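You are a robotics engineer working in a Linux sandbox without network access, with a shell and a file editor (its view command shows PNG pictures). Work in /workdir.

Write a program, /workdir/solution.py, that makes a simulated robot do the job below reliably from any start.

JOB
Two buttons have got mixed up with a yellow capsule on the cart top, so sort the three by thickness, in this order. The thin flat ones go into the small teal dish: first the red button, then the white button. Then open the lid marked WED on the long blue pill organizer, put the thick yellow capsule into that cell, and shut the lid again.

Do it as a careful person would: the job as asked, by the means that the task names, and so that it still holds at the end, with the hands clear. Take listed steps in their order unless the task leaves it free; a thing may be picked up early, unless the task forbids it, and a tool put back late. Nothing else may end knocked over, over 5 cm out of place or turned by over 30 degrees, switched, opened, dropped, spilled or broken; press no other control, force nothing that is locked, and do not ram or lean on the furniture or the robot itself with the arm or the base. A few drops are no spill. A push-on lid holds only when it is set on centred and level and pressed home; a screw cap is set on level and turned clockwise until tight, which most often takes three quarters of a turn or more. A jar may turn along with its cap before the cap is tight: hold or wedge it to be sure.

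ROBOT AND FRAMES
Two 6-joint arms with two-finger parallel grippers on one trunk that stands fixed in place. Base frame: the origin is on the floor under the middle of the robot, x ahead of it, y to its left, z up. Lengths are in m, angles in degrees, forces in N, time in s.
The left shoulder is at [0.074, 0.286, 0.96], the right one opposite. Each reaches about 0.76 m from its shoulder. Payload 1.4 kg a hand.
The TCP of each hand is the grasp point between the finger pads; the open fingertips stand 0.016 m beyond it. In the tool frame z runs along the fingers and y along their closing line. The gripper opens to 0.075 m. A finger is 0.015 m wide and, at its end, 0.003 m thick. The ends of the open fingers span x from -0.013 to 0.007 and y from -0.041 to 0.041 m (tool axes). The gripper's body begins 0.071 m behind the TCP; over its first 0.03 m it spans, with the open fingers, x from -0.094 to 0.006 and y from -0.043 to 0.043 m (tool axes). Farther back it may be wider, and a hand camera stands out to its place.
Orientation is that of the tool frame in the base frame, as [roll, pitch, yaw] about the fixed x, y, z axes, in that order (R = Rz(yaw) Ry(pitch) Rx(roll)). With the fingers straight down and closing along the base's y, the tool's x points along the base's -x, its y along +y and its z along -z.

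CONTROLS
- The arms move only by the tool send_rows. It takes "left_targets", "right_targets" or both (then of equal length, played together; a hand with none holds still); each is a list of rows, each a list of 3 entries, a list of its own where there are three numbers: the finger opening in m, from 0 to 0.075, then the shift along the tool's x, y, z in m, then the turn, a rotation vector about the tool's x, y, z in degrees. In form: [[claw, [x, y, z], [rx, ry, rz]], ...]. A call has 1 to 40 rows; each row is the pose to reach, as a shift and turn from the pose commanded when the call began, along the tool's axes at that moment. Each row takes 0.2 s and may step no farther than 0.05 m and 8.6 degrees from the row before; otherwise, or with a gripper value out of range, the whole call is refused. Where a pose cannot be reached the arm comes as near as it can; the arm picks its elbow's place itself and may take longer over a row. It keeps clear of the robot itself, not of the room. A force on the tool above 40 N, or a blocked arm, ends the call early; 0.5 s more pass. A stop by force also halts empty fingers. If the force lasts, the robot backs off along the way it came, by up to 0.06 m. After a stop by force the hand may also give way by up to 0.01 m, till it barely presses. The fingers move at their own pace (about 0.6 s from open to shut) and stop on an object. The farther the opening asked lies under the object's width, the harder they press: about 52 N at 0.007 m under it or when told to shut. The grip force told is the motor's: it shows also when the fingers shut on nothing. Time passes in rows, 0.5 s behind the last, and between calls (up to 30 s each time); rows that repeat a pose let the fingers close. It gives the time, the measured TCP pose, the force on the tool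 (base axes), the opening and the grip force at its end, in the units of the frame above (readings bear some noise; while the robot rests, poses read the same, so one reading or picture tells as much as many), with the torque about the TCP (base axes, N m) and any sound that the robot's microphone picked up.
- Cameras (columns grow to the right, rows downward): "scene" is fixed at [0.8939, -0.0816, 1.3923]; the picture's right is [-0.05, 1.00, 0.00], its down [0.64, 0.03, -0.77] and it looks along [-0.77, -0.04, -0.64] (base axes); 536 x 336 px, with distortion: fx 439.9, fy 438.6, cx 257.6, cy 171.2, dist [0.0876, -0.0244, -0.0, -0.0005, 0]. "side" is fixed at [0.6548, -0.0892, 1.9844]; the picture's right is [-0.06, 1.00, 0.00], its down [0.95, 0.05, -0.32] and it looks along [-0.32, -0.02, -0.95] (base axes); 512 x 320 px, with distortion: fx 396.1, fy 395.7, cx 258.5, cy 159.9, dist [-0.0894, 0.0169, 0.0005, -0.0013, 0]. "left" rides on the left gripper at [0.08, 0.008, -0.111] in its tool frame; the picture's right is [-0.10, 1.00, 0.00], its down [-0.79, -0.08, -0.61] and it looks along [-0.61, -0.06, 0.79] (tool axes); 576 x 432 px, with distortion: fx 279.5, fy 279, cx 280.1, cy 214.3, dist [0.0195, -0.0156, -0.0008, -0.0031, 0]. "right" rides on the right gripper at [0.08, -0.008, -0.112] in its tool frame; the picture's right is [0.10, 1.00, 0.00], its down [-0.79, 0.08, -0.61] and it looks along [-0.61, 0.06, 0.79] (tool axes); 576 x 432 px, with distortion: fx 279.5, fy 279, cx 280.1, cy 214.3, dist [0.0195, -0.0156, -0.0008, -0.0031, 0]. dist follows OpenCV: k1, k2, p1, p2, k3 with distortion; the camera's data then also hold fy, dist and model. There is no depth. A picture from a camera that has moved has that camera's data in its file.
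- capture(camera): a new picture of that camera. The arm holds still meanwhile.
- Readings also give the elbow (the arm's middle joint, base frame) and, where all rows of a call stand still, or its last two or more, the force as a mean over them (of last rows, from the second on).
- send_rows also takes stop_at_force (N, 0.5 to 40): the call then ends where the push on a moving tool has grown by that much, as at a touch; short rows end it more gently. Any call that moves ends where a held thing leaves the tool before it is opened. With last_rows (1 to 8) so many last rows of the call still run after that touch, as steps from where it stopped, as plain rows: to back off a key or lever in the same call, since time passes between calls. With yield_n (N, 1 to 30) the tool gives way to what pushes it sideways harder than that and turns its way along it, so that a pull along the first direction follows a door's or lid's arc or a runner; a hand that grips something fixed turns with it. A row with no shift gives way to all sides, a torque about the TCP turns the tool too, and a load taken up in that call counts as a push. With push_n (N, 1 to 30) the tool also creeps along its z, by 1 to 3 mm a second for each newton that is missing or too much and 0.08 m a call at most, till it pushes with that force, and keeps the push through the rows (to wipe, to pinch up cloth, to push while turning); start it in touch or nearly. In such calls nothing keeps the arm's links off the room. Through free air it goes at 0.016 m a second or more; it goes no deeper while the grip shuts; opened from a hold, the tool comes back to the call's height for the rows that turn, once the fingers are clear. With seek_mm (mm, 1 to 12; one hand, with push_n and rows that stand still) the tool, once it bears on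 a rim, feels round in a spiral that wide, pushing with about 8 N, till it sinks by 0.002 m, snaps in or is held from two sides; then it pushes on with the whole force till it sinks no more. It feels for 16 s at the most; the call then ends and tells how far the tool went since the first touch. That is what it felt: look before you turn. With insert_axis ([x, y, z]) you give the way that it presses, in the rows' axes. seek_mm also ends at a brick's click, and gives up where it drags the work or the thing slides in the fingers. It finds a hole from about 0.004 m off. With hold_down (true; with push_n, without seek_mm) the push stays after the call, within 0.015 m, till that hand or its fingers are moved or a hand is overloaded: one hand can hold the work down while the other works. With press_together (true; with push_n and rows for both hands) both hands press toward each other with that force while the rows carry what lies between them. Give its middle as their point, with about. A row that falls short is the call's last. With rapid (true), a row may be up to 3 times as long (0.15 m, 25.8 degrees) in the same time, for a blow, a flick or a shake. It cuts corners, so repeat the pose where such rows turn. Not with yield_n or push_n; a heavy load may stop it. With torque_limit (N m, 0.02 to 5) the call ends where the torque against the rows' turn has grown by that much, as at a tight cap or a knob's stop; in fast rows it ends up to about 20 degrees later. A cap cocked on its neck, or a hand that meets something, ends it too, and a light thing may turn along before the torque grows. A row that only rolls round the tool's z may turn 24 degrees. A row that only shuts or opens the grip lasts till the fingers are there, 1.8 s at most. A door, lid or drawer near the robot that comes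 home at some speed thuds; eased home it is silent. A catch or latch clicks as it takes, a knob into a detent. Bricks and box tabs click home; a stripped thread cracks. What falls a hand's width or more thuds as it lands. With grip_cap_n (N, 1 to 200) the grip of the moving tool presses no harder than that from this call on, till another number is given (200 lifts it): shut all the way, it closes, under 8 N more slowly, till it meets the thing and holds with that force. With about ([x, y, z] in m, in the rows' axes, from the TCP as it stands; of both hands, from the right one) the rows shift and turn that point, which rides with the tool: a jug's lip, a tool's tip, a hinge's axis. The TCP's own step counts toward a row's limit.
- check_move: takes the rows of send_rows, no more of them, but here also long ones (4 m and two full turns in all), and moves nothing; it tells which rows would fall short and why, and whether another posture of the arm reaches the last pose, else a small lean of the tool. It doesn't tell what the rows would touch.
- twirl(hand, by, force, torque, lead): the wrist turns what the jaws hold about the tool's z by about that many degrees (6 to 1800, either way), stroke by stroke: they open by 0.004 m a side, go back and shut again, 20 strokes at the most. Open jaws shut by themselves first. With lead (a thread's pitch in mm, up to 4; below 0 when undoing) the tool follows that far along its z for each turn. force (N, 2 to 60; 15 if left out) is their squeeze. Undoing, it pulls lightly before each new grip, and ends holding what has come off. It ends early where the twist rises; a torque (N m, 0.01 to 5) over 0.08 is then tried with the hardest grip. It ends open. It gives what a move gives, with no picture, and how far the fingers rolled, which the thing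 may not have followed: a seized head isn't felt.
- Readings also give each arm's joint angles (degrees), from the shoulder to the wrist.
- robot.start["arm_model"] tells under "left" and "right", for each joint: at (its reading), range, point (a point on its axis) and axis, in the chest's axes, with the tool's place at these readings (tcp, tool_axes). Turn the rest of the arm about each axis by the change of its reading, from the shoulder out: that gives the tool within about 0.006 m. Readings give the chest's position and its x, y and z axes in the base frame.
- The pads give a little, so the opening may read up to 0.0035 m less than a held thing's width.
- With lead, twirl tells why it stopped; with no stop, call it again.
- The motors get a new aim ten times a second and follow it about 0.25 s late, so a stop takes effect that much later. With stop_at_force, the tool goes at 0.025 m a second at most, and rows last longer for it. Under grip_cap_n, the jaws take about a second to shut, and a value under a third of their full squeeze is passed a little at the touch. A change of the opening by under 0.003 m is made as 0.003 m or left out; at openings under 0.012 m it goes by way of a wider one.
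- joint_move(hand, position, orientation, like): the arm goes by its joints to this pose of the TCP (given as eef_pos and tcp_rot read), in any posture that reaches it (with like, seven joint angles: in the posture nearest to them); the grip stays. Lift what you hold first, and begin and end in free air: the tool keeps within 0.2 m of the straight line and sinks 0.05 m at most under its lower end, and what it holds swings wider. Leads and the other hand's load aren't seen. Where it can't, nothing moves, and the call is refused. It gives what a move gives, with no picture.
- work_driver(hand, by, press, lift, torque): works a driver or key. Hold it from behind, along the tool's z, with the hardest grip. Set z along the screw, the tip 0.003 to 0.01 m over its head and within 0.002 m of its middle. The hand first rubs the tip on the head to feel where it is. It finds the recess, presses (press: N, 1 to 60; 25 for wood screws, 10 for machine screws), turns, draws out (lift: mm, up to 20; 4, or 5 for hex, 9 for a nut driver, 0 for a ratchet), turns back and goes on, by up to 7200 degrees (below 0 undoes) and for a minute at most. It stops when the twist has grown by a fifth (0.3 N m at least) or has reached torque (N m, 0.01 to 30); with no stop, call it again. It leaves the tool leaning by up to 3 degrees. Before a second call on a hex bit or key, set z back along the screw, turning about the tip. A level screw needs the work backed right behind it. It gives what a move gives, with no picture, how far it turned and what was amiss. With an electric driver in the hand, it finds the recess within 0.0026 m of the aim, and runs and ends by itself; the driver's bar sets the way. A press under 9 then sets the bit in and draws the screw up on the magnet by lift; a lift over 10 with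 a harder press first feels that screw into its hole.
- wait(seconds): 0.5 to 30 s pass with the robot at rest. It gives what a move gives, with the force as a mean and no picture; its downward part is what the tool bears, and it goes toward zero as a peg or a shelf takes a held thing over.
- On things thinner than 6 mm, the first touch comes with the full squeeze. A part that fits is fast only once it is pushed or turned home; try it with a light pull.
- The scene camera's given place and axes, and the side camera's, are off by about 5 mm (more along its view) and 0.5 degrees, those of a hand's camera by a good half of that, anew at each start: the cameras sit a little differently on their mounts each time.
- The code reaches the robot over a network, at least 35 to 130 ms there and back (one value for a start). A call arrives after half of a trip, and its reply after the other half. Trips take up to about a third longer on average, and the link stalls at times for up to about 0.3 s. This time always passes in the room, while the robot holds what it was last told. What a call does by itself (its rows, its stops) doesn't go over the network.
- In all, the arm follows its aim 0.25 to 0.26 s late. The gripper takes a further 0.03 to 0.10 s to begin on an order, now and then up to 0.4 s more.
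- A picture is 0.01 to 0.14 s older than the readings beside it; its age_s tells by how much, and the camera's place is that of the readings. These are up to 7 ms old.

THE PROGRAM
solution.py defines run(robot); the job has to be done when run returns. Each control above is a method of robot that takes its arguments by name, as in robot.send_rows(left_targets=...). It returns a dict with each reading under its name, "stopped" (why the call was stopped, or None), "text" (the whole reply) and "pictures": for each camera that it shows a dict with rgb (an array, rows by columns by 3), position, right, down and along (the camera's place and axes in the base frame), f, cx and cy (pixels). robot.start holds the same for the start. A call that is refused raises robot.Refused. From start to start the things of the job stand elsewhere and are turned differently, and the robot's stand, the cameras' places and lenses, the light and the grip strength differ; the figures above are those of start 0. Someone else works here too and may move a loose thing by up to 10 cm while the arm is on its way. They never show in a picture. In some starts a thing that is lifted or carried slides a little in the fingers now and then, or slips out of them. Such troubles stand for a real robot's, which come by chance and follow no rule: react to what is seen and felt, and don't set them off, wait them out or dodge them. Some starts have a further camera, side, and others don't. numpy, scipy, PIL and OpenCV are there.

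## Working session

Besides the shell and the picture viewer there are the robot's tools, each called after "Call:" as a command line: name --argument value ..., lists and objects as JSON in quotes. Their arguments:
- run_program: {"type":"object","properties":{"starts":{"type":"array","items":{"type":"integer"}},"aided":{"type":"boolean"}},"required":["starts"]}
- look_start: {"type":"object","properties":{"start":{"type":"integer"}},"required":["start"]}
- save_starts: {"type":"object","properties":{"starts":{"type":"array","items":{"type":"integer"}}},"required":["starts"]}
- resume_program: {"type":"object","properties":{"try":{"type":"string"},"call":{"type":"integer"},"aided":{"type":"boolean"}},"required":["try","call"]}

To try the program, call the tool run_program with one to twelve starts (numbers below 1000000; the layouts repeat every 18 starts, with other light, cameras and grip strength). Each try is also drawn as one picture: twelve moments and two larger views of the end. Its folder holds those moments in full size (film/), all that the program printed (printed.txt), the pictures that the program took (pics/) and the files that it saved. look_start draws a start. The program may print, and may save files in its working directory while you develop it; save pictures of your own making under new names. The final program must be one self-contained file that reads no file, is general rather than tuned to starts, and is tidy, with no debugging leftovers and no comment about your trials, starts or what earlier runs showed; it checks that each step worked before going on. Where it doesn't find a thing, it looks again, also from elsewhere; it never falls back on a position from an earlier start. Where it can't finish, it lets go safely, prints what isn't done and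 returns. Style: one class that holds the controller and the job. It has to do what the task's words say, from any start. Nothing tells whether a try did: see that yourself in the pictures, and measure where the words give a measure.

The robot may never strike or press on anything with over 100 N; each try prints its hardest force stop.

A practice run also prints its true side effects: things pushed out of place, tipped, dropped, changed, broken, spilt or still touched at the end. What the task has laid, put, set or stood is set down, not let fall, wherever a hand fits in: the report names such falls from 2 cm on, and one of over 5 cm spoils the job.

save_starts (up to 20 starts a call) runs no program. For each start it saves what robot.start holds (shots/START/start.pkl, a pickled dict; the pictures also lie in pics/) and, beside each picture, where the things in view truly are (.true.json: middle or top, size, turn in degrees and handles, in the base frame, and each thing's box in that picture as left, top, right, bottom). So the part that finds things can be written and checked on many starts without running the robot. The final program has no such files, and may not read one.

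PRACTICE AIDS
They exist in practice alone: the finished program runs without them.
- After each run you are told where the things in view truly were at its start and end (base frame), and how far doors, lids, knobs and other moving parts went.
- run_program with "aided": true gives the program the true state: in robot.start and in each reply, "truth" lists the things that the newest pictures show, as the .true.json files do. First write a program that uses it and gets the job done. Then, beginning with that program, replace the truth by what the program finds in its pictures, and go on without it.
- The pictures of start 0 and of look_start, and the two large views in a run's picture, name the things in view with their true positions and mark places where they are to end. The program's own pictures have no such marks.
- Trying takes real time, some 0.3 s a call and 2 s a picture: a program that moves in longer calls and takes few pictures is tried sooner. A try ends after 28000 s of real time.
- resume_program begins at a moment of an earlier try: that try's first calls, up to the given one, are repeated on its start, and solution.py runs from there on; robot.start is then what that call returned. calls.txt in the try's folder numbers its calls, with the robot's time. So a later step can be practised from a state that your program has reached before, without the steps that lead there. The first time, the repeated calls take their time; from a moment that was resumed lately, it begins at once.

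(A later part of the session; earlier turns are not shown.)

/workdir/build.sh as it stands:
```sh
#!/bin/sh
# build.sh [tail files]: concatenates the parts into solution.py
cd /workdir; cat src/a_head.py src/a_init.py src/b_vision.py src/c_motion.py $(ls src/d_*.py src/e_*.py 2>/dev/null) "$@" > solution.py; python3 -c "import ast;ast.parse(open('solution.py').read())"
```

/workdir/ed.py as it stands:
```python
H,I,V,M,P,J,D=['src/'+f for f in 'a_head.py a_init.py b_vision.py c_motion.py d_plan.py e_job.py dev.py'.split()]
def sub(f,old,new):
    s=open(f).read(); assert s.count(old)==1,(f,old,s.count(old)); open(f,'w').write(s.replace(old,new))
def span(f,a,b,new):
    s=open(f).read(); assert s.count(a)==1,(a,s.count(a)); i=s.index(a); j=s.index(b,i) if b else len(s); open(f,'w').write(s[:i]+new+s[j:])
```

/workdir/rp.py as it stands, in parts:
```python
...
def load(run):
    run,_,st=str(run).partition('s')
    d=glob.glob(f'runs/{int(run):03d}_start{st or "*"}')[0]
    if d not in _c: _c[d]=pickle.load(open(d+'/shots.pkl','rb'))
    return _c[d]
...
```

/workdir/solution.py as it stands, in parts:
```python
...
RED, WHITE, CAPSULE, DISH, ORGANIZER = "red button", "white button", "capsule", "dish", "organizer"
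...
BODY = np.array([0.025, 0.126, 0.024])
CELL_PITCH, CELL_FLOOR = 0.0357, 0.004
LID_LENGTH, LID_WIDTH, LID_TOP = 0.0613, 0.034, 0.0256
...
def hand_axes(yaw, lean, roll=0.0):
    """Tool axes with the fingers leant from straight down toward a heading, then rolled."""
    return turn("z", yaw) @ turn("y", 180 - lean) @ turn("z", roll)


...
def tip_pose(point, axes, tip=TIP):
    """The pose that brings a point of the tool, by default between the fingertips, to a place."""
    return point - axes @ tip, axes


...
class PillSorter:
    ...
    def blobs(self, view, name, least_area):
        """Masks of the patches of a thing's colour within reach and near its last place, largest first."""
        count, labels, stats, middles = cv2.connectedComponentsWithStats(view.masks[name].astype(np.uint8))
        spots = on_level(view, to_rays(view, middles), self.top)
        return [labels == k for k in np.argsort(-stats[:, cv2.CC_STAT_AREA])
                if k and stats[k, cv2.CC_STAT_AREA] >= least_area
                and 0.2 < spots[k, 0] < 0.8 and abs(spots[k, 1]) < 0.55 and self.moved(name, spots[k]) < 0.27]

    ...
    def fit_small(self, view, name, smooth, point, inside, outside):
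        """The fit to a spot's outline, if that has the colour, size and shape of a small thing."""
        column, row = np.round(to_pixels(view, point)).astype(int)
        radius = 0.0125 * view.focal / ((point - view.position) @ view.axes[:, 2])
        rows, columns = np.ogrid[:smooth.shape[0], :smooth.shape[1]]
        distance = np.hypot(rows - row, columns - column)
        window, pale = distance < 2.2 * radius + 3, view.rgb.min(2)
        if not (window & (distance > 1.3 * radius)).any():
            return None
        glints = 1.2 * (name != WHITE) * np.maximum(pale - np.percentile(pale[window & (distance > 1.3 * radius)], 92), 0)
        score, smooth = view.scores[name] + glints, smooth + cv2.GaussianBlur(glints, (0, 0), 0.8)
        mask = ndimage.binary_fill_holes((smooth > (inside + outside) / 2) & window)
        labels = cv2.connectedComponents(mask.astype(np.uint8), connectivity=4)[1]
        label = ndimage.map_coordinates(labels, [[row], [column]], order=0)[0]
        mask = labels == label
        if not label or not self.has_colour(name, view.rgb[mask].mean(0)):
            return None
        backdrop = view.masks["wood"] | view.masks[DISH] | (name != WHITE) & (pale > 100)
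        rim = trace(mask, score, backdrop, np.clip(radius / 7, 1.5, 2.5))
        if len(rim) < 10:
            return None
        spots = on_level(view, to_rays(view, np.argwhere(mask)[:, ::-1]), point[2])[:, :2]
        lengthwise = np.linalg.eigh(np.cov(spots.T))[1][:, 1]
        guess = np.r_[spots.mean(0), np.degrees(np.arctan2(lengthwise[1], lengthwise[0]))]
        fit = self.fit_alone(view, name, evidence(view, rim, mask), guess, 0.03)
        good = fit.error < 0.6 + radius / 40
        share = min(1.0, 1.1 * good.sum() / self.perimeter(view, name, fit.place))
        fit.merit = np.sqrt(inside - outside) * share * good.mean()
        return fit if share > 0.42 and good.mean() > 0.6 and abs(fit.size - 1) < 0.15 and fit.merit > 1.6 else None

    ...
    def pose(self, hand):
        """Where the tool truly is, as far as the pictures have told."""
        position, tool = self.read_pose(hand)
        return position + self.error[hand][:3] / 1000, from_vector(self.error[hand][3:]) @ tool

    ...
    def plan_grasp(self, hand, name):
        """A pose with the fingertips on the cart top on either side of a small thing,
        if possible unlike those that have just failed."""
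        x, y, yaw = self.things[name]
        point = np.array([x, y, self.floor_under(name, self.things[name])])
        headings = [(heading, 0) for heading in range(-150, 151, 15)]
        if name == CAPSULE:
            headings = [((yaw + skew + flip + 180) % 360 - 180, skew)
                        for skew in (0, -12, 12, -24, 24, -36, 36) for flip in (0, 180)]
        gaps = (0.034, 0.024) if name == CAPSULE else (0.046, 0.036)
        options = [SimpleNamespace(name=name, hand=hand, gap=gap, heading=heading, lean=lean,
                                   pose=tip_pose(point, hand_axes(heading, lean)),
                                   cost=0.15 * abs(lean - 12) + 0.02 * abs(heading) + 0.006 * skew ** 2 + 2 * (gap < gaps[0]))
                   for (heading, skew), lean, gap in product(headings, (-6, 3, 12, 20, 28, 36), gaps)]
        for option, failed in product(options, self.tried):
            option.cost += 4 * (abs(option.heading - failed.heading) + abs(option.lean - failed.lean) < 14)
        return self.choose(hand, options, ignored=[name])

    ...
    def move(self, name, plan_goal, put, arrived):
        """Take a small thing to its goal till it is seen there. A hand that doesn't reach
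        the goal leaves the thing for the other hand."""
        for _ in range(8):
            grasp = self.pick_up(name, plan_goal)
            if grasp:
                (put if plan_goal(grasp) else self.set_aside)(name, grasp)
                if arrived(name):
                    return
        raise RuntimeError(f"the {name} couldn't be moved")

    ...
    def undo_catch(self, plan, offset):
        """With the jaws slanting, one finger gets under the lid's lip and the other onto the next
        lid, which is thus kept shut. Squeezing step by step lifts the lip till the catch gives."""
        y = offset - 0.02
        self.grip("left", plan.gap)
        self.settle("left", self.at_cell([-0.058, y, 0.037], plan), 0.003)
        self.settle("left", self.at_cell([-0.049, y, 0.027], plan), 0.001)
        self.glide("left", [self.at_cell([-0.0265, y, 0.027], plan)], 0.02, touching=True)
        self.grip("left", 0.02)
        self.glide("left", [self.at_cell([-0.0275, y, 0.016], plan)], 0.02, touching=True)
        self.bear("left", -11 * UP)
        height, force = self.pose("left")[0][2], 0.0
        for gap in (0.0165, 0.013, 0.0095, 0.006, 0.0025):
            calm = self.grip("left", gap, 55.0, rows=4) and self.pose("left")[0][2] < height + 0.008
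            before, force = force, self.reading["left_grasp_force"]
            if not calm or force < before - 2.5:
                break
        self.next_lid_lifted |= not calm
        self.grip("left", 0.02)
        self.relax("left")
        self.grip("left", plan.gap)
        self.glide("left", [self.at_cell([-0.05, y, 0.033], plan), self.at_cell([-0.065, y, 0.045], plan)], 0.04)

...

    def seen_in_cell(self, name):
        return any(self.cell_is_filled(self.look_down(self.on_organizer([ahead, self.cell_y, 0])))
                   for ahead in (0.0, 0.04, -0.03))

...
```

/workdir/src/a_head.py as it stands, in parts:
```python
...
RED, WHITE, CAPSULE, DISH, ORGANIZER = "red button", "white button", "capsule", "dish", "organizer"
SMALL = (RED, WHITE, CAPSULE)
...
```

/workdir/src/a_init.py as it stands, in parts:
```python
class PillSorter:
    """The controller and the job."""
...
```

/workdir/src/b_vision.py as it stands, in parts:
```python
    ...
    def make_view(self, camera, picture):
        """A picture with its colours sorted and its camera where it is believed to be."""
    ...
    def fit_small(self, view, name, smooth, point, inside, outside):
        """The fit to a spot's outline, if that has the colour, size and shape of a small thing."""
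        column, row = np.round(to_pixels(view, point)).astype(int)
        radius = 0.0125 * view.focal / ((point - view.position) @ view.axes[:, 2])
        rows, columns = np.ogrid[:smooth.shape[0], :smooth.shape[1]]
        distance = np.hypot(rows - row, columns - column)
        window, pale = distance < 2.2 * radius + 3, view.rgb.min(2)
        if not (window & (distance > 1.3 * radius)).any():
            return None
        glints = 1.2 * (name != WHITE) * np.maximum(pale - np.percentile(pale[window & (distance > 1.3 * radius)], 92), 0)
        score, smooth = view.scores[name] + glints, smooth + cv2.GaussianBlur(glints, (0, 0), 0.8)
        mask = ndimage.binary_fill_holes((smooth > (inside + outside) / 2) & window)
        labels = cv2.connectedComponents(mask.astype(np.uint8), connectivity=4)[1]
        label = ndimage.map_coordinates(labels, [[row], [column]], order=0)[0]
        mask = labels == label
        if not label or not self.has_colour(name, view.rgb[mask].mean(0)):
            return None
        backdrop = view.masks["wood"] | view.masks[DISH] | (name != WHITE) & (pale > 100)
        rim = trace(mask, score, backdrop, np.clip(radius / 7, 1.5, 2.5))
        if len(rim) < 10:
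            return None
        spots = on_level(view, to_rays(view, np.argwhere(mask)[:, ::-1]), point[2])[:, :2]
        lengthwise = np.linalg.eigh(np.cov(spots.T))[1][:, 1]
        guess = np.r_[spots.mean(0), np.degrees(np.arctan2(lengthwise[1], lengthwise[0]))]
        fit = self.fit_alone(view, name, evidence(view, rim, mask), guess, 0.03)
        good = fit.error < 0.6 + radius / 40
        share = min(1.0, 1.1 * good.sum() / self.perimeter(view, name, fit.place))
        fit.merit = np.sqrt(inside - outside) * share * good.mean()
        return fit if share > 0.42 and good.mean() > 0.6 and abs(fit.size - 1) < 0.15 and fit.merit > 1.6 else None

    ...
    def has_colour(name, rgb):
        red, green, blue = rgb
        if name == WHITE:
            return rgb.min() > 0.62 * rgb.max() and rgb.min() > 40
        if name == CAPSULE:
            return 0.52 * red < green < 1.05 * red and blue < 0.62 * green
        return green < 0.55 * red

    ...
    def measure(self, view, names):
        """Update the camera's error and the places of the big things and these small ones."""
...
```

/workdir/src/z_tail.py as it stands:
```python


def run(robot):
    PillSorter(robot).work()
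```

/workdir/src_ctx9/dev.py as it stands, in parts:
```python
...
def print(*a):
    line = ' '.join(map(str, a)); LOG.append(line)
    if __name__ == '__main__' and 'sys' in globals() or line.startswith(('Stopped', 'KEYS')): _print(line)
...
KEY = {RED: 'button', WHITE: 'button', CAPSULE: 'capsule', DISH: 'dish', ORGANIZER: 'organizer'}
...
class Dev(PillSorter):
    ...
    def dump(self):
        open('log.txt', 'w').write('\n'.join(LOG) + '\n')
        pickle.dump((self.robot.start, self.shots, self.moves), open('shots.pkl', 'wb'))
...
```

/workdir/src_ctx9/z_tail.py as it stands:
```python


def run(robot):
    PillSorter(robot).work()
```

View /workdir/view/a.png

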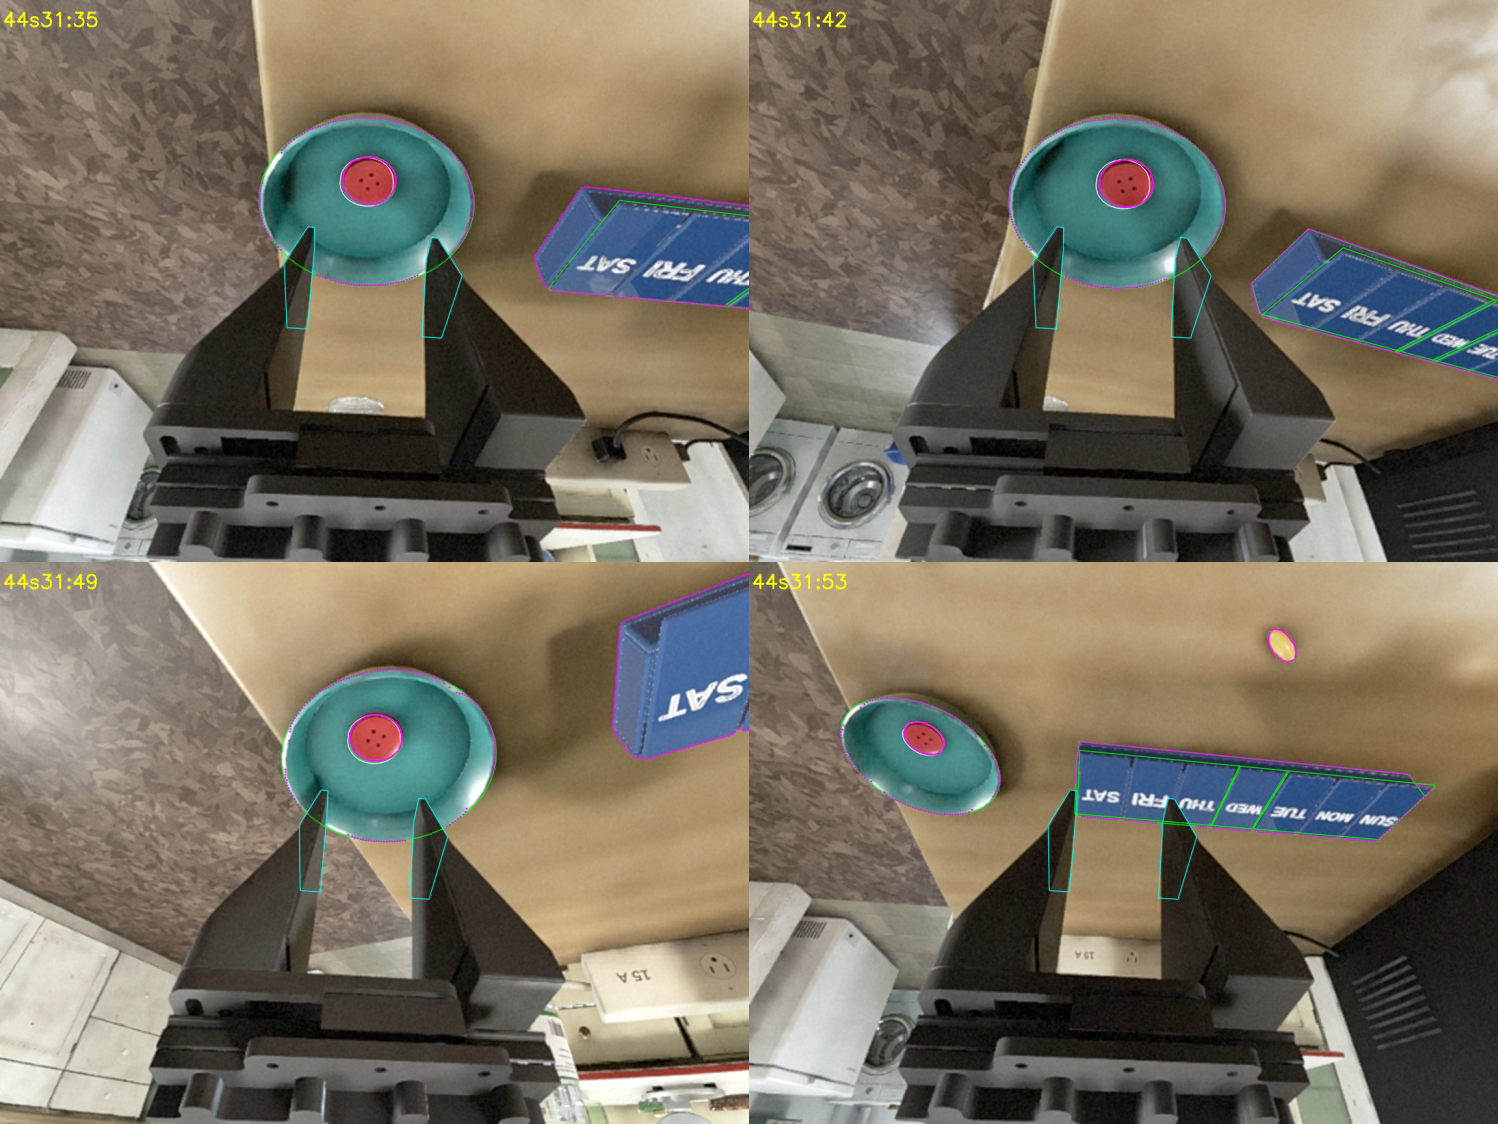

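```bash
cd /workdir && python3 rp.py 44s31:32,39,46,78
```

```text
44s31 32 right err [-3.7  0.6  0.7  0.2 -1.2  3. ] A org[ 0.5 -3.2] dis[-0.6  0. ] red[-0.1 -1. ] whi[ 0.3 -1.6] cap[-0.4 -0.2]
44s31 39 right err [-3.9  1.1  0.5  0.2 -1.2  3. ] A org[ 0.3 -3.1] dis[-0.4 -0.2] red[ 0.4 -1.3] whi[ 0.5 -1.8] cap[-0.4 -0.2]
44s31 46 right err [-4.1  1.1  0.5  0.2 -1.1  3.1] A org[ 0.4 -3.1] dis[-0.4 -0.2] red[ 0.2 -1.1] whi[ 0.6 -1.9] cap[-0.4 -0.1]
44s31 78 right err [-5.3  1.9  2.   0.6  0.1  3.1] A org[ 0.7 -3.3] whi[ 155.2 -113. ]
```

View /workdir/view/a.png

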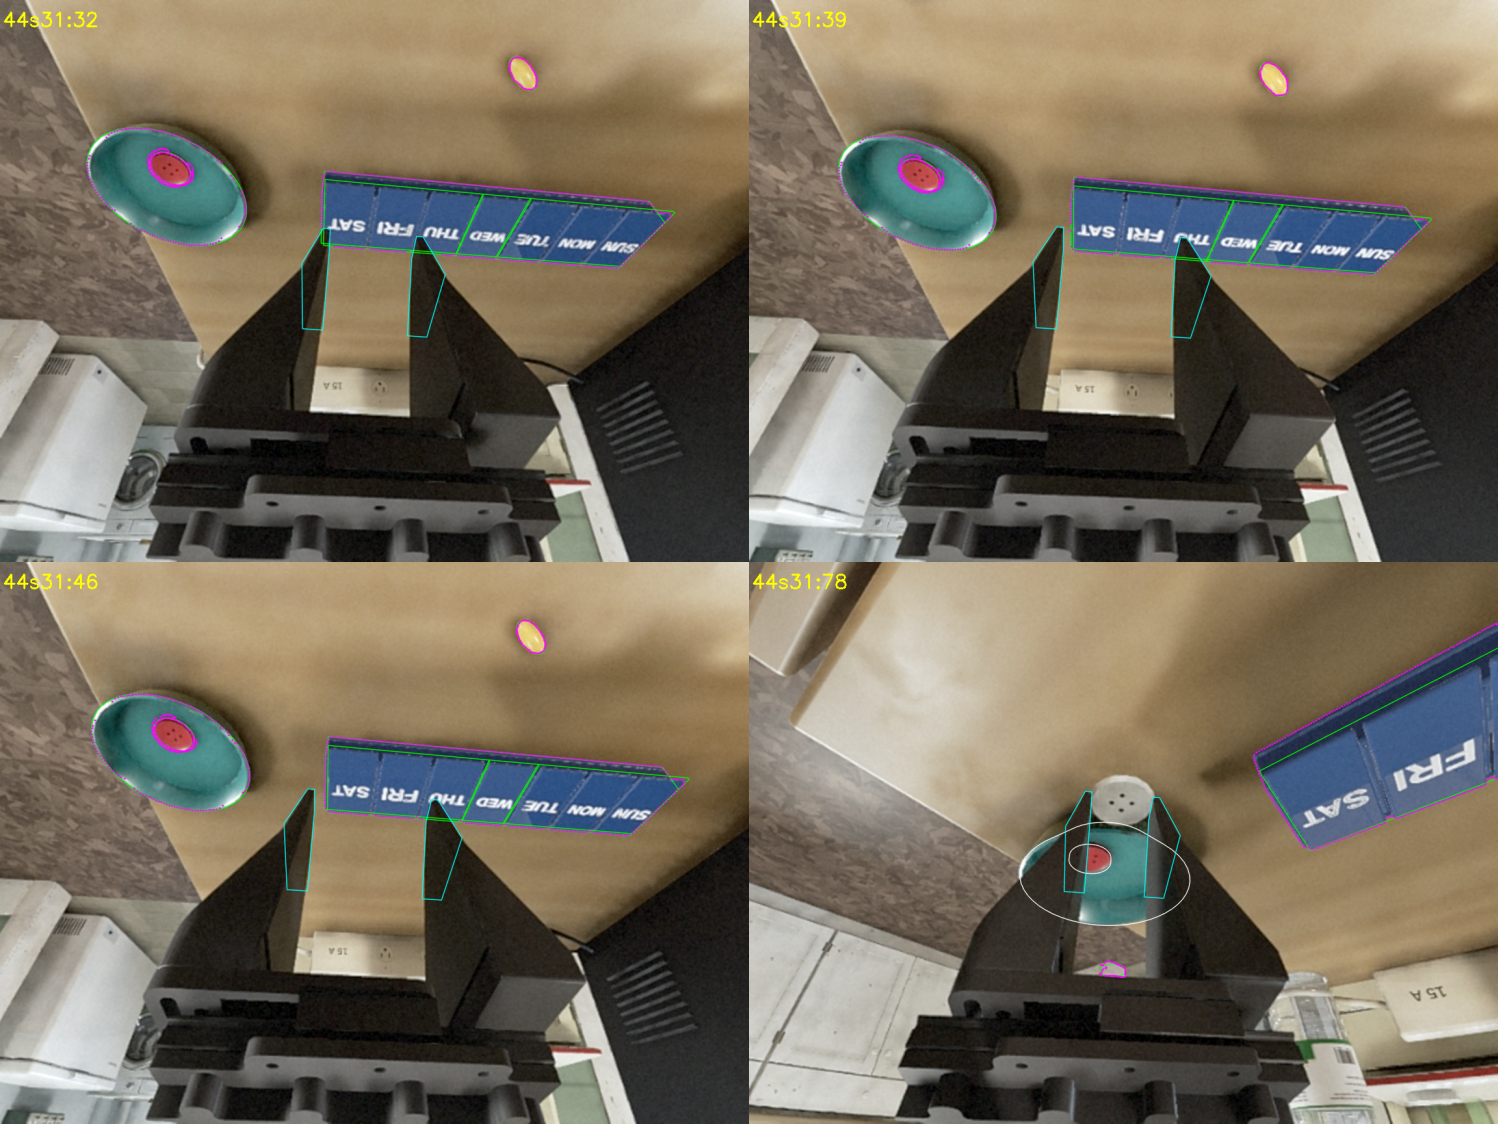

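```bash
cd /workdir && cat > reg.py <<'E'
# reg.py tag runs... : replays every saved look, stores which small things are found and where
import sys,os,glob
os.environ['OMP_NUM_THREADS']='1'
from rp import *
from builtins import print
from multiprocessing import Pool
cv2.setNumThreads(1)
def one(d):
    try: S,shots,M=pickle.load(open(d+'/shots.pkl','rb'))
    except Exception: return []
    out=[]
    for n,cam,pic,before,truth,args in shots:
        if not args or not len(args[0]): continue
        c=PillSorter(SimpleNamespace(start=S)); c.__dict__.update(copy.deepcopy(before))
        v=c.make_view(cam,pic); c.measure(v,*args)
        for name in SMALL:
            if name in v.found:
                T=[t for t in truth if t['name'].endswith(KEY[name])]
                e=min([np.hypot(*(c.things[name][:2]-t['centre'][:2])) for t in T],default=9)
                twin=min([np.hypot(*(c.things[name][:2]-c.things[o][:2])) for o in SMALL if o!=name and o in v.found],default=9)
                out.append((d[5:],n,name,e,twin,v.found[name].merit))
    return out
if __name__=='__main__':
    ds=[d for r in sys.argv[2:] for d in sorted(glob.glob(f'runs/{r}_start*'))]
    with Pool(2) as p: R=sum(p.map(one,ds,1),[])
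    pickle.dump(R,open(f'/tmp/reg_{sys.argv[1]}.pkl','wb'))
    for name in SMALL: print(name,'true',sum(r[2]==name and r[3]<0.012 for r in R),'false',[(r[0],r[1],round(r[3],3),round(r[5],1)) for r in R if r[2]==name and r[3]>=0.012])
    print('twins',[(r[0],r[1],r[2]) for r in R if r[4]<0.015])
E
time python3 reg.py old 033 035 036 044
```

```text
red button true 378 false [('033_start17', 142, np.float64(0.013), np.float64(7.9)), ('033_start8', 8, np.float64(0.013), np.float64(10.3)), ('033_start8', 11, np.float64(0.013), np.float64(10.8)), ('033_start8', 13, np.float64(0.013), np.float64(9.8)), ('033_start8', 33, np.float64(0.014), np.float64(10.5)), ('033_start8', 35, np.float64(0.014), np.float64(9.2)), ('033_start8', 38, np.float64(0.013), np.float64(8.7)), ('033_start8', 60, np.float64(0.013), np.float64(10.2)), ('033_start8', 63, np.float64(0.013), np.float64(9.5)), ('033_start8', 66, np.float64(0.013), np.float64(8.6)), ('033_start8', 69, np.float64(0.013), np.float64(9.3)), ('033_start8', 71, np.float64(0.013), np.float64(9.1)), ('033_start8', 73, np.float64(0.012), np.float64(9.4)), ('033_start8', 117, np.float64(0.013), np.float64(9.7)), ('033_start8', 119, np.float64(0.013), np.float64(9.1)), ('033_start8', 122, np.float64(0.012), np.float64(4.5)), ('044_start23', 33, np.float64(0.013), np.float64(10.8)), ('044_start23', 35, np.float64(0.015), np.float64(10.6)), ('044_start23', 38, np.float64(0.015), np.float64(9.7)), ('044_start23', 40, np.float64(0.015), np.float64(10.1)), ('044_start23', 59, np.float64(0.012), np.float64(10.6)), ('044_start23', 68, np.float64(0.012), np.float64(11.0)), ('044_start29', 3, np.float64(0.017), np.float64(10.3)), ('044_start29', 6, np.float64(0.015), np.float64(10.0)), ('044_start29', 8, np.float64(0.015), np.float64(10.4)),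 ('044_start29', 11, np.float64(0.015), np.float64(10.1)), ('044_start29', 13, np.float64(0.015), np.float64(8.6)), ('044_start29', 36, np.float64(0.016), np.float64(10.4)), ('044_start29', 38, np.float64(0.016), np.float64(10.4)), ('044_start29', 41, np.float64(0.016), np.float64(8.7)), ('044_start29', 65, np.float64(0.017), np.float64(10.3)), ('044_start29', 68, np.float64(0.016), np.float64(10.3)), ('044_start29', 75, np.float64(0.015), np.float64(5.8)), ('044_start29', 123, np.float64(0.013), np.float64(6.7))]
white button true 357 false [('033_start17', 36, np.float64(0.061), np.float64(2.2)), ('033_start17', 67, np.float64(0.012), np.float64(3.1)), ('033_start8', 8, np.float64(0.013), np.float64(10.0)), ('033_start8', 11, np.float64(0.013), np.float64(10.2)), ('033_start8', 35, np.float64(0.014), np.float64(9.8)), ('033_start8', 38, np.float64(0.014), np.float64(9.6)), ('033_start8', 40, np.float64(0.014), np.float64(5.3)), ('033_start8', 60, np.float64(0.013), np.float64(9.5)), ('033_start8', 63, np.float64(0.013), np.float64(7.8)), ('033_start8', 66, np.float64(0.013), np.float64(4.0)), ('033_start8', 71, np.float64(0.012), np.float64(6.1)), ('033_start8', 73, np.float64(0.012), np.float64(8.2)), ('033_start8', 117, np.float64(0.012), np.float64(9.0)), ('033_start8', 119, np.float64(0.012), np.float64(7.7)), ('035_start27', 25, np.float64(0.19), np.float64(2.2)), ('035_start30', 23, np.float64(0.066), np.float64(2.5)), ('035_start30', 121, np.float64(0.076), np.float64(2.3)), ('044_start23', 3, np.float64(0.014), np.float64(4.5)), ('044_start23', 8, np.float64(0.014), np.float64(9.1)), ('044_start23', 11, np.float64(0.013), np.float64(8.0)), ('044_start23', 25, np.float64(0.013), np.float64(2.9)), ('044_start23', 40, np.float64(0.012), np.float64(9.3)), ('044_start23',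 68, np.float64(0.012), np.float64(9.8)), ('044_start23', 71, np.float64(0.014), np.float64(5.9)), ('044_start23', 81, np.float64(0.015), np.float64(8.2)), ('044_start23', 128, np.float64(0.018), np.float64(6.9)), ('044_start29', 3, np.float64(0.017), np.float64(6.8)), ('044_start29', 6, np.float64(0.016), np.float64(4.8)), ('044_start29', 8, np.float64(0.015), np.float64(5.4)), ('044_start29', 21, np.float64(0.015), np.float64(6.3)), ('044_start29', 24, np.float64(0.015), np.float64(6.1)), ('044_start29', 27, np.float64(0.016), np.float64(6.0)), ('044_start29', 36, np.float64(0.017), np.float64(9.0)), ('044_start29', 38, np.float64(0.016), np.float64(9.1)), ('044_start29', 41, np.float64(0.016), np.float64(9.0)), ('044_start29', 43, np.float64(0.016), np.float64(6.8)), ('044_start29', 65, np.float64(0.016), np.float64(8.4)), ('044_start29', 68, np.float64(0.016), np.float64(7.6)), ('044_start31', 78, np.float64(0.195), np.float64(1.8)), ('044_start34', 26, np.float64(0.054), np.float64(1.9))]
capsule true 305 false [('033_start14', 353, np.float64(0.012), np.float64(5.2)), ('033_start8', 8, np.float64(0.013), np.float64(4.5)), ('033_start8', 11, np.float64(0.013), np.float64(3.6)), ('033_start8', 35, np.float64(0.013), np.float64(4.8)), ('033_start8', 38, np.float64(0.014), np.float64(2.9)), ('033_start8', 63, np.float64(0.014), np.float64(4.2)), ('033_start8', 71, np.float64(0.016), np.float64(6.0)), ('033_start8', 119, np.float64(0.017), np.float64(5.7)), ('033_start8', 122, np.float64(0.019), np.float64(4.7)), ('033_start8', 124, np.float64(0.02), np.float64(2.8)), ('035_start33', 92, np.float64(0.013), np.float64(4.7)), ('044_start20', 91, np.float64(0.028), np.float64(3.0)), ('044_start23', 35, np.float64(0.012), np.float64(5.0)), ('044_start23', 139, np.float64(0.019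), np.float64(2.6)), ('044_start24', 135, np.float64(0.024), np.float64(3.0)), ('044_start25', 127, np.float64(0.025), np.float64(2.0)), ('044_start26', 127, np.float64(0.012), np.float64(5.5)), ('044_start26', 129, np.float64(0.014), np.float64(2.6)), ('044_start29', 3, np.float64(0.017), np.float64(6.7)), ('044_start29', 8, np.float64(0.016), np.float64(6.9)), ('044_start29', 11, np.float64(0.016), np.float64(5.7)), ('044_start29', 38, np.float64(0.017), np.float64(6.8)), ('044_start29', 41, np.float64(0.017), np.float64(5.3)), ('044_start29', 68, np.float64(0.017), np.float64(5.4)), ('044_start29', 75, np.float64(0.016), np.float64(6.2)), ('044_start29', 78, np.float64(0.013), np.float64(2.9)), ('044_start29', 123, np.float64(0.018), np.float64(6.1)), ('044_start29', 126, np.float64(0.018), np.float64(3.4)), ('044_start29', 128, np.float64(0.018), np.float64(3.7)), ('044_start29', 134, np.float64(0.036), np.float64(4.3)), ('044_start31', 162, np.float64(0.021), np.float64(3.1)), ('044_start32', 92, np.float64(0.033), np.float64(2.5)), ('044_start32', 162, np.float64(0.026), np.float64(2.0)), ('044_start34', 147, np.float64(0.022), np.float64(2.7))]
twins [('033_start16', 117, 'red button'), ('033_start16', 117, 'white button'), ('033_start17', 29, 'red button'), ('033_start17', 29, 'white button'), ('033_start17', 31, 'red button'), ('033_start17', 31, 'white button'), ('033_start17', 34, 'red button'), ('033_start17', 34, 'white button'), ('044_start31', 32, 'red button'), ('044_start31', 32, 'white button'), ('044_start31', 39, 'red button'), ('044_start31', 39, 'white button'), ('044_start31', 46, 'red button'), ('044_start31', 46, 'white button'), ('044_start34', 34, 'red button'), ('044_start34', 34, 'white button'), ('044_start34', 72, 'red button'), ('044_start34',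 72, 'white button')]
real	6m9.764s
user	11m37.598s
sys	0m27.794s
```

```bash
cd /workdir && sed -i "s/e=min(\[np.hypot(\*(c.things\[name\]\[:2\]-t\['centre'\]\[:2\]))/e=min([np.hypot(*(c.things[name][:2]-t['centre'][:2]-off))/; s/^        for name in SMALL:$/        O=[t for t in truth if t['name'].endswith('organizer')]; off=c.things[ORGANIZER][:2]-O[0]['centre'][:2] if O and ORGANIZER in c.things else 0\n        for name in SMALL:/; s/round(r\[3\],3),round(r\[5\],1)/int(r[3]*1000),float(round(r[5],1))/" reg.py && python3 rp.py 33s17:36 35s27:25 35s30:23,121 44s34:26 33s16:117
```

```text
33s17 36 right err [ 3.8 -6.5 10.3 -0.7  1.8 -0.6]  dis[ 1.1 -5.9] whi[42.2 35.1]
35s27 25 right err [-2.2 12.8  7.7  1.3 -3.  -1.7] A org[3.4 9.6] dis[ 0.4 -3. ] whi[184.8  14.1]
35s30 23 right err [-8.1 -0.7 -2.1  0.4 -0.4  0.8] A org[-0.7  2. ] dis[-2.9 -3.2] whi[ 60.  -30.9]
35s30 121 left err [-7.7  3.9 -4.9  1.  -2.5 -3.6] A org[-6.9  1.5] red[ 5.2 -2.9] whi[  4.9 -77.9] cap[-0.8  1. ]
44s34 26 right err [-4.7  0.8  7.  -0.4 -0.8  0.9]  dis[-0.7  0.5] whi[30. 46.]
33s16 117 left err [-1.7 10.7 -8.8 -0.3  1.6  1.6] A org[-0.2  5.8] dis[ 2.  -3.1] red[ 3.4 -4.6] whi[ 4.4 -8.5] cap[-0.   0.6]
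```

View /workdir/view/a.png

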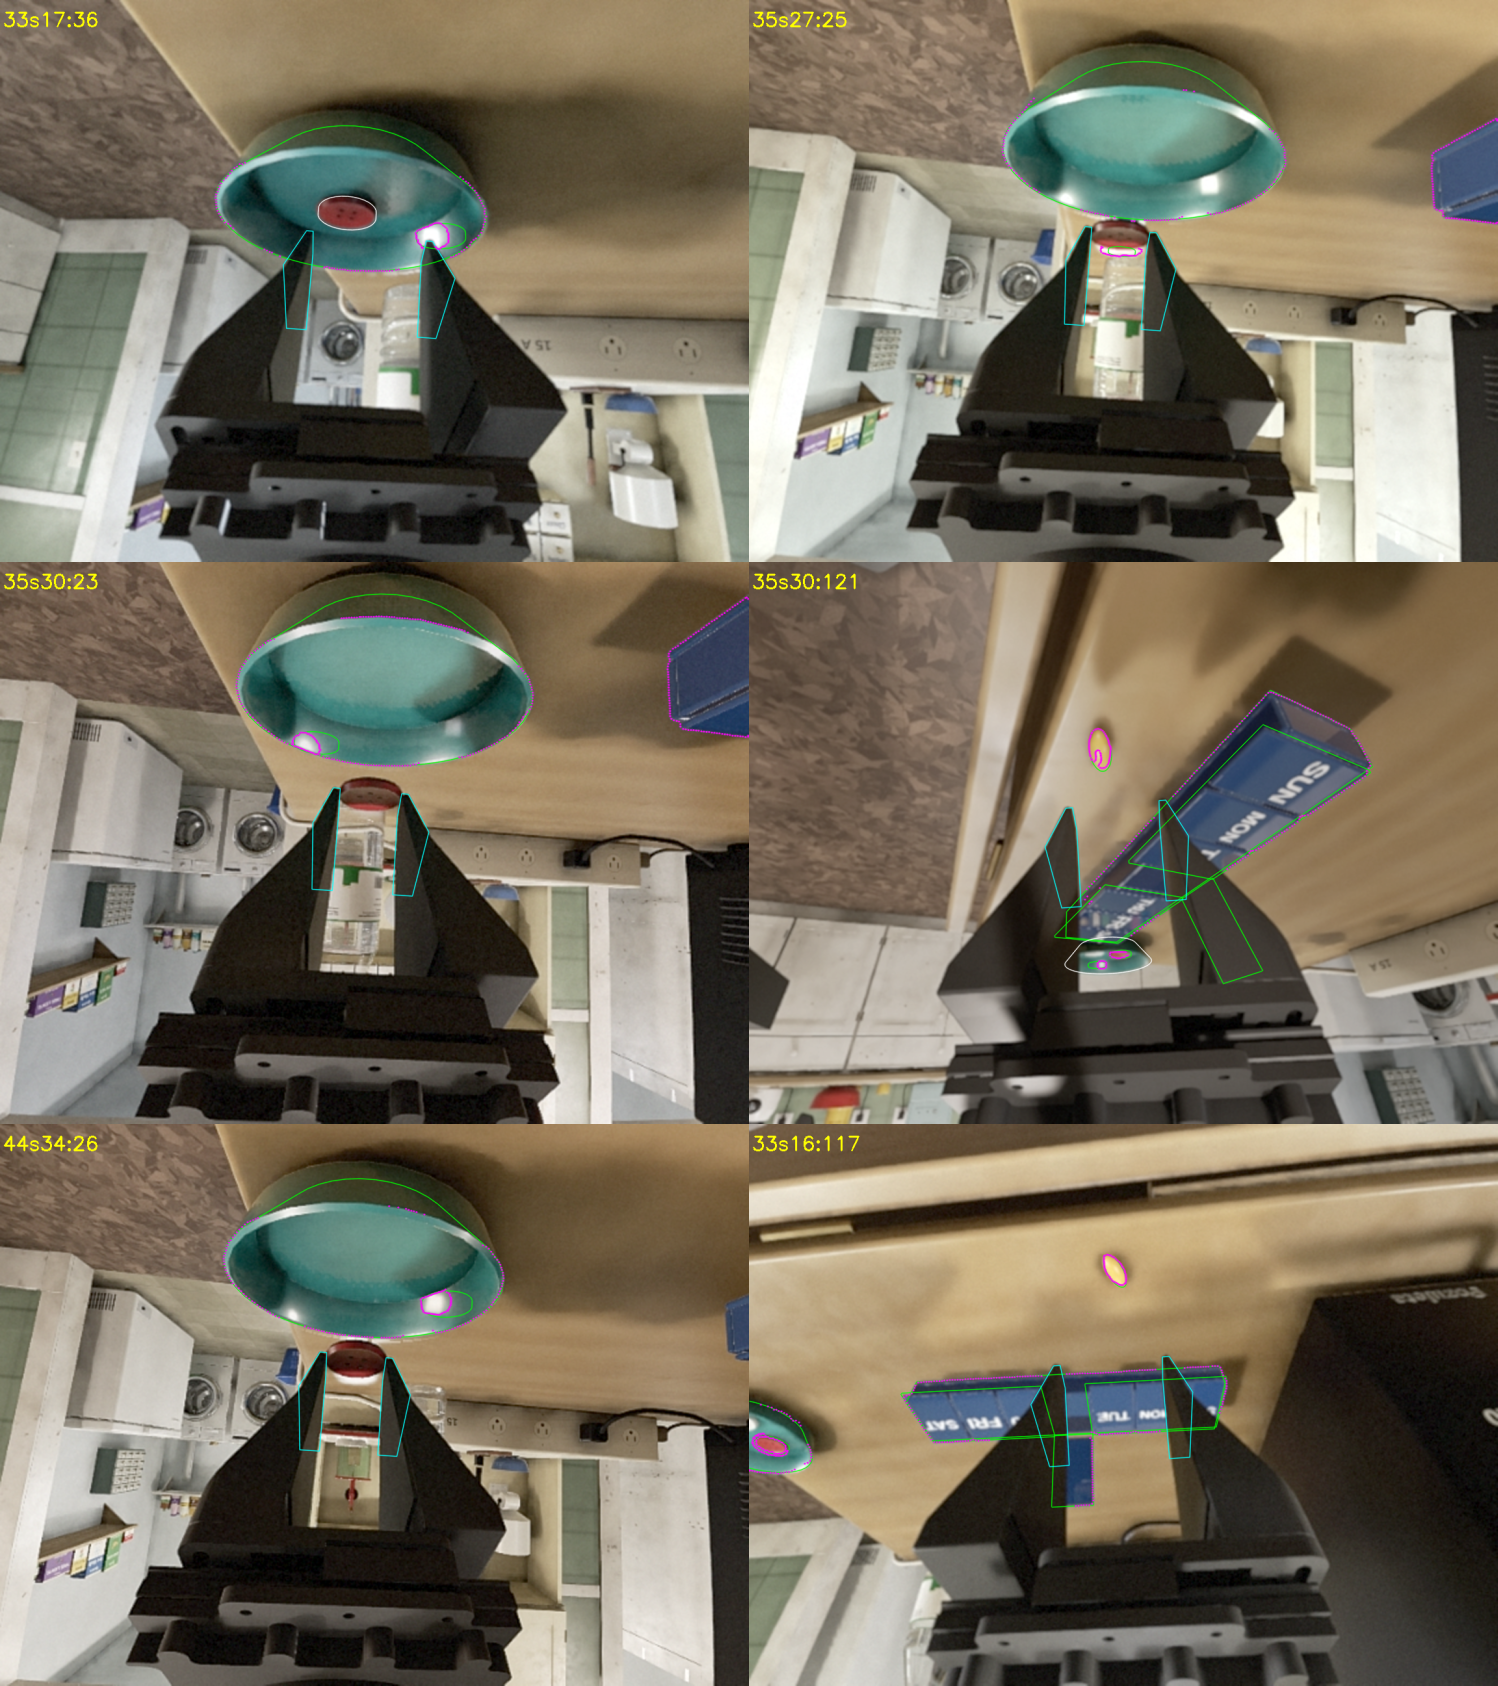

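```bash
cd /workdir && python3 - <<'E'
import pickle,numpy as np
R=pickle.load(open('/tmp/reg_old.pkl','rb'))
for n in ('white button','red button','capsule'):
    m=np.array([r[5] for r in R if r[2]==n and r[3]<0.02 and r[4]>0.015]); print(n,len(m),np.histogram(m,[1.6,2,2.5,3,3.5,4,5,6,8,20])[0])
print([(r[0],r[1],round(float(r[5]),1)) for r in R if r[4]<0.015 and r[2]=='white button'])
print([(r[0][2:].replace('_start','s'),r[1],round(float(r[5]),1)) for r in R if r[2]=='white button' and r[3]<0.02 and r[4]>0.015 and r[5]<3.2])
E
```

```text
white button 382 [  0   0   1   3   3  28  33 125 189]
red button 403 [  0   0   0   0   5  17  13  28 340]
capsule 330 [  0   6   5  11  16  59  70 162   1]
[('033_start16', 117, 3.8), ('033_start17', 29, 1.7), ('033_start17', 31, 3.2), ('033_start17', 34, 1.6), ('044_start31', 32, 5.1), ('044_start31', 39, 5.1), ('044_start31', 46, 3.5), ('044_start34', 34, 2.0), ('044_start34', 72, 4.6)]
[('3s17', 67, 3.1), ('3s7', 58, 3.2), ('4s23', 25, 2.9)]
```

```bash
cd /workdir && cat > /tmp/e1.py <<'E'
from ed import *
sub(V,'''        mask = labels == label
        if not label or not self.has_colour(name, view.rgb[mask].mean(0)):
            return None
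''','''        if not label:
            return None
        mask = labels == label
        whole = cv2.fillConvexPoly(mask.astype(np.uint8), cv2.convexHull(cv2.findNonZero(mask.astype(np.uint8))), 1)
        if not self.has_colour(name, view.rgb[whole > 0].mean(0)):
            return None
''')
sub(V,'''        return fit if share > 0.42 and good.mean() > 0.6 and abs(fit.size - 1) < 0.15 and fit.merit > 1.6 else None''',
'''        likely = share > 0.42 and good.mean() > 0.6 and abs(fit.size - 1) < 0.15
        return fit if likely and fit.merit > (1.6 if name == CAPSULE else 2.8) else None''')
E
PYTHONPATH=. python3 /tmp/e1.py; python3 rp.py 44s31:32,39,46,78 33s16:117 33s17:31 44s34:72; time python3 reg.py new 033 035 036 044
```

```text
44s31 32 right err [-3.8  0.8  1.   0.1 -1.1  3. ] A org[ 0.4 -3.1] dis[-0.5 -0.2] red[-0.  -1.2] cap[-0.4 -0.1]
44s31 39 right err [-3.9  1.3  0.7  0.1 -1.1  3. ] A org[ 0.3 -3.1] dis[-0.3 -0.3] red[ 0.5 -1.5] cap[-0.4 -0.1]
44s31 46 right err [-4.1  1.2  0.6  0.1 -1.1  3.1] A org[ 0.4 -3.1] dis[-0.3 -0.4] red[ 0.3 -1.2] cap[-0.4 -0.1]
44s31 78 right err [-5.2  1.8  1.7  0.6 -0.1  3.1] A org[ 0.8 -3.4]
33s16 117 left err [-1.7 10.6 -9.3 -0.4  1.5  1.5] A org[-0.1  5.1] dis[ 2.1 -3.8] red[ 3.6 -5.7] cap[-0.   0.9]
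33s17 31 right err [ 3.8 -3.  10.4 -1.   0.2 -0.5]  dis[ 0.7 -6.1] red[ 1.6 -6.1]
44s34 72 left err [-1.1  5.7 -0.3  0.2  0.8  1.8] A org[0.3 1.1] red[ 0.7 -3.1] whi[ 0.6 -4.3] cap[-0.3 -0.4]
red button true 410 false [('033_start8', 33, 13, 10.5), ('033_start8', 60, 13, 10.2)]
white button true 382 false [('033_start8', 60, 13, 9.5)]
capsule true 329 false [('044_start20', 91, 31, 3.0), ('044_start23', 139, 21, 2.6), ('044_start24', 135, 23, 3.0), ('044_start25', 127, 20, 2.0), ('044_start26', 140, 19, 2.6), ('044_start29', 134, 32, 4.3), ('044_start31', 162, 23, 3.1), ('044_start32', 92, 26, 2.5), ('044_start32', 162, 19, 2.0), ('044_start34', 147, 23, 2.7)]
twins []
real	6m14.156s
user	11m45.055s
sys	0m29.720s
```

```bash
cd /workdir; for d in runs/044_start*; do echo -n "${d:14} "; awk '/== undo_catch/{f=1} /== swing_lid/{f=0} f' $d/log.txt | grep -E "grip \(0.0[01][0-9]*, 55|held" | sed -E 's/.*grip \(([0-9.]*), 55.0\) -> ([0-9.]*) ([0-9.]*) tip \[ *([-0-9.]*) *([-0-9.]*) *([-0-9.]*) *\].*lid \[([-0-9.]*)\].*/\2:\3N z\6 L\7/; s/.*held.*/STOP/' | tr '\n' '|'; echo; done; grep -l "'thursday'" runs/*/log.txt
```

```text
20 0.0169:4.9N z20. L-0.0|STOP|0.0132:0.0N z26.3 L4.9|
21 0.0166:3.6N z15.9 L-0.0|0.014:6.3N z16.4 L0.1|STOP|0.0097:0.1N z22.3 L4.0|
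22 0.0177:4.5N z19.1 L-0.0|0.0143:9.2N z20.1 L0.1|STOP|0.0089:1.7N z26. L5.9|
23 0.0166:3.4N z18.1 L-0.0|0.0144:9.4N z18.8 L0.1|STOP|0.0092:2.2N z25.6 L5.9|
24 0.0174:2.7N z18. L-0.0|0.0144:11.4N z18.6 L0.2|STOP|0.0099:0.1N z23.5 L3.9|
25 0.0176:3.9N z18.7 L-0.0|0.0146:9.8N z19.6 L0.1|STOP|0.0101:0.4N z26.1 L5.6|
26 0.0166:3.4N z16.6 L-0.0|0.014:7.5N z17.7 L0.1|STOP|0.0088:3.9N z24.2 L5.3|
29 0.0172:3.5N z17.8 L-0.0|0.0144:7.2N z18.9 L0.0|STOP|0.009:0.6N z24.5 L4.7|
31 0.0166:3.1N z19.1 L-0.0|0.0143:9.2N z19.8 L0.1|STOP|0.0099:0.7N z25. L5.6|
32 0.0176:4.8N z20.4 L-0.0|0.0137:5.9N z21.9 L0.0|STOP|0.0099:3.9N z29.8 L5.9|
34 0.0174:3.5N z17.5 L-0.0|0.0137:5.4N z18.8 L0.0|STOP|0.0101:0.1N z25.5 L5.0|
35 0.017:5.0N z16.8 L-0.0|0.0145:11.9N z17.4 L0.1|STOP|0.0099:0.0N z24. L4.9|
runs/024_start1/log.txt
```

```bash
cd /workdir && cat > /tmp/e1.py <<'E'
from ed import *
sub(J,'''        self.next_lid_lifted |= not calm
''','''        self.next_lid_lifted |= offset != 0 or self.pose("left")[0][2] > height + 0.012
''')
sub(J,'''        for _ in range(8):
            grasp = self.pick_up''','''        for _ in range(10):
            grasp = self.pick_up''')
E
PYTHONPATH=. python3 /tmp/e1.py; ./build.sh src/z_tail.py; python3 -m pyflakes solution.py 2>&1 | head; wc solution.py; awk 'length>120' solution.py | wc -l; sed -n 255,275p solution.py
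```

```text
python3.13: No module named pyflakes
 1343  7776 69069 solution.py
3
    }
    near_wood = masks["wood"] & (cv2.blur(masks[ORGANIZER].astype(np.float32), (121, 121)) > 0.001)
    warmth = np.median(((r + g) / 2 / (b + 1))[near_wood]) if near_wood.any() else 2.0
    scores = {
        ORGANIZER: blue - red,
        DISH: green + blue - 2 * red,
        RED: red - 2 * green + blue,
        WHITE: rgb.min(2) - 0.8 / warmth * rgb.max(2),
        CAPSULE: (red + green) / 2 - 0.75 * warmth * blue,
    }
    return masks, scores


class PillSorter:
    """The controller and the job."""

    def __init__(self, robot):
        self.robot = robot
        self.reading = dict(robot.start)
        self.arms = {hand: self.make_arm(hand) for hand in HANDS}
        self.error = {camera: np.zeros(6) for camera in robot.start["pictures"]}
```

```bash
cd /workdir && awk 'length>120 {print FILENAME": "FNR": "$0}' src/[a-e]_*.py; python3 - <<'E'
import ast,re,collections
s=open('solution.py').read(); t=ast.parse(s)
words=collections.Counter(re.findall(r'[A-Za-z_]\w*',s))
names={n.name for n in ast.walk(t) if isinstance(n,(ast.FunctionDef,ast.ClassDef))}|{n.id for n in ast.walk(t) if isinstance(n,ast.Name) and isinstance(n.ctx,ast.Store)}|{n.attr for n in ast.walk(t) if isinstance(n,ast.Attribute) and isinstance(n.ctx,ast.Store)}
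print([n for n in names if words[n]<2])
for f in ast.walk(t):
    if isinstance(f,ast.FunctionDef):
        st={n.id for n in ast.walk(f) if isinstance(n,ast.Name) and isinstance(n.ctx,ast.Store)}|{a.arg for a in f.args.args}
        ld={n.id for n in ast.walk(f) if isinstance(n,ast.Name) and isinstance(n.ctx,ast.Load)}
        if st-ld-{'_'}: print(f.name,st-ld-{'_'})
E
```

```text
src/b_vision.py: 180:         glints = 1.2 * (name != WHITE) * np.maximum(pale - np.percentile(pale[window & (distance > 1.3 * radius)], 92), 0)
src/b_vision.py: 328:             labels = cv2.connectedComponents(cv2.morphologyEx(mask.astype(np.uint8), cv2.MORPH_OPEN, np.ones((2, 2))))[1]
src/d_plan.py: 84:                                    cost=0.15 * abs(lean - 12) + 0.02 * abs(heading) + 0.006 * skew ** 2 + 2 * (gap < gaps[0]))
['__init__', 'run', 'CELL_FLOOR']
blobs {'count'}
seen_in_cell {'name'}
```

```bash
cd /workdir && cat > /tmp/e1.py <<'E'
from ed import *
sub(V,'''        if not (window & (distance > 1.3 * radius)).any():
            return None
        glints = 1.2 * (name != WHITE) * np.maximum(pale - np.percentile(pale[window & (distance > 1.3 * radius)], 92), 0)
''','''        around = window & (distance > 1.3 * radius)
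        if not around.any():
            return None
        glints = 1.2 * (name != WHITE) * np.maximum(pale - np.percentile(pale[around], 92), 0)
''')
sub(V,'''            labels = cv2.connectedComponents(cv2.morphologyEx(mask.astype(np.uint8), cv2.MORPH_OPEN, np.ones((2, 2))))[1]
''','''            opened = cv2.morphologyEx(mask.astype(np.uint8), cv2.MORPH_OPEN, np.ones((2, 2)))
            labels = cv2.connectedComponents(opened)[1]
''')
sub(V,"count, labels, stats, middles = cv2.conn","_, labels, stats, middles = cv2.conn")
sub(P,'''        options = [SimpleNamespace(name=name, hand=hand, gap=gap, heading=heading, lean=lean,
                                   pose=tip_pose(point, hand_axes(heading, lean)),
                                   cost=0.15 * abs(lean - 12) + 0.02 * abs(heading) + 0.006 * skew ** 2 + 2 * (gap < gaps[0]))
                   for (heading, skew), lean, gap in product(headings, (-6, 3, 12, 20, 28, 36), gaps)]
''','''        options = [SimpleNamespace(
            name=name, hand=hand, gap=gap, heading=heading, lean=lean, pose=tip_pose(point, hand_axes(heading, lean)),
            cost=0.15 * abs(lean - 12) + 0.02 * abs(heading) + 0.006 * skew ** 2 + 2 * (gap < gaps[0]))
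            for (heading, skew), lean, gap in product(headings, (-6, 3, 12, 20, 28, 36), gaps)]
''')
sub(H,"CELL_PITCH, CELL_FLOOR = 0.0357, 0.004","CELL_PITCH = 0.0357")
sub(J,"def seen_in_cell(self, name):","def seen_in_cell(self, _name):")
E
PYTHONPATH=. python3 /tmp/e1.py; ./build.sh src/z_tail.py; awk 'length>120' solution.py | wc -l; python3 rp.py 44s31:32,67 44s20:3,6; cp solution.py final_v1.py
```

```text
0
44s31 32 right err [-3.8  0.8  1.   0.1 -1.1  3. ] A org[ 0.4 -3.1] dis[-0.5 -0.2] red[-0.  -1.2] cap[-0.4 -0.1]
44s31 67 right err [-5.3  2.6  1.4  0.3 -0.7  3.1] A org[ 0.7 -3.8] red[ 0.2 -1.9] whi[ 0.3 -0.2]
44s20 3 right err [-3.6 10.   2.6  0.5 -1.2  4.5] A org[-1.2  4.5] whi[ 0.2 -0.4] cap[-0.1 -0.2]
44s20 6 right err [-7.1 10.1  5.5  0.1 -1.4  4.8] A org[0.7 4.4] dis[-0.8 -1.6] cap[-0.5  0.1]
```

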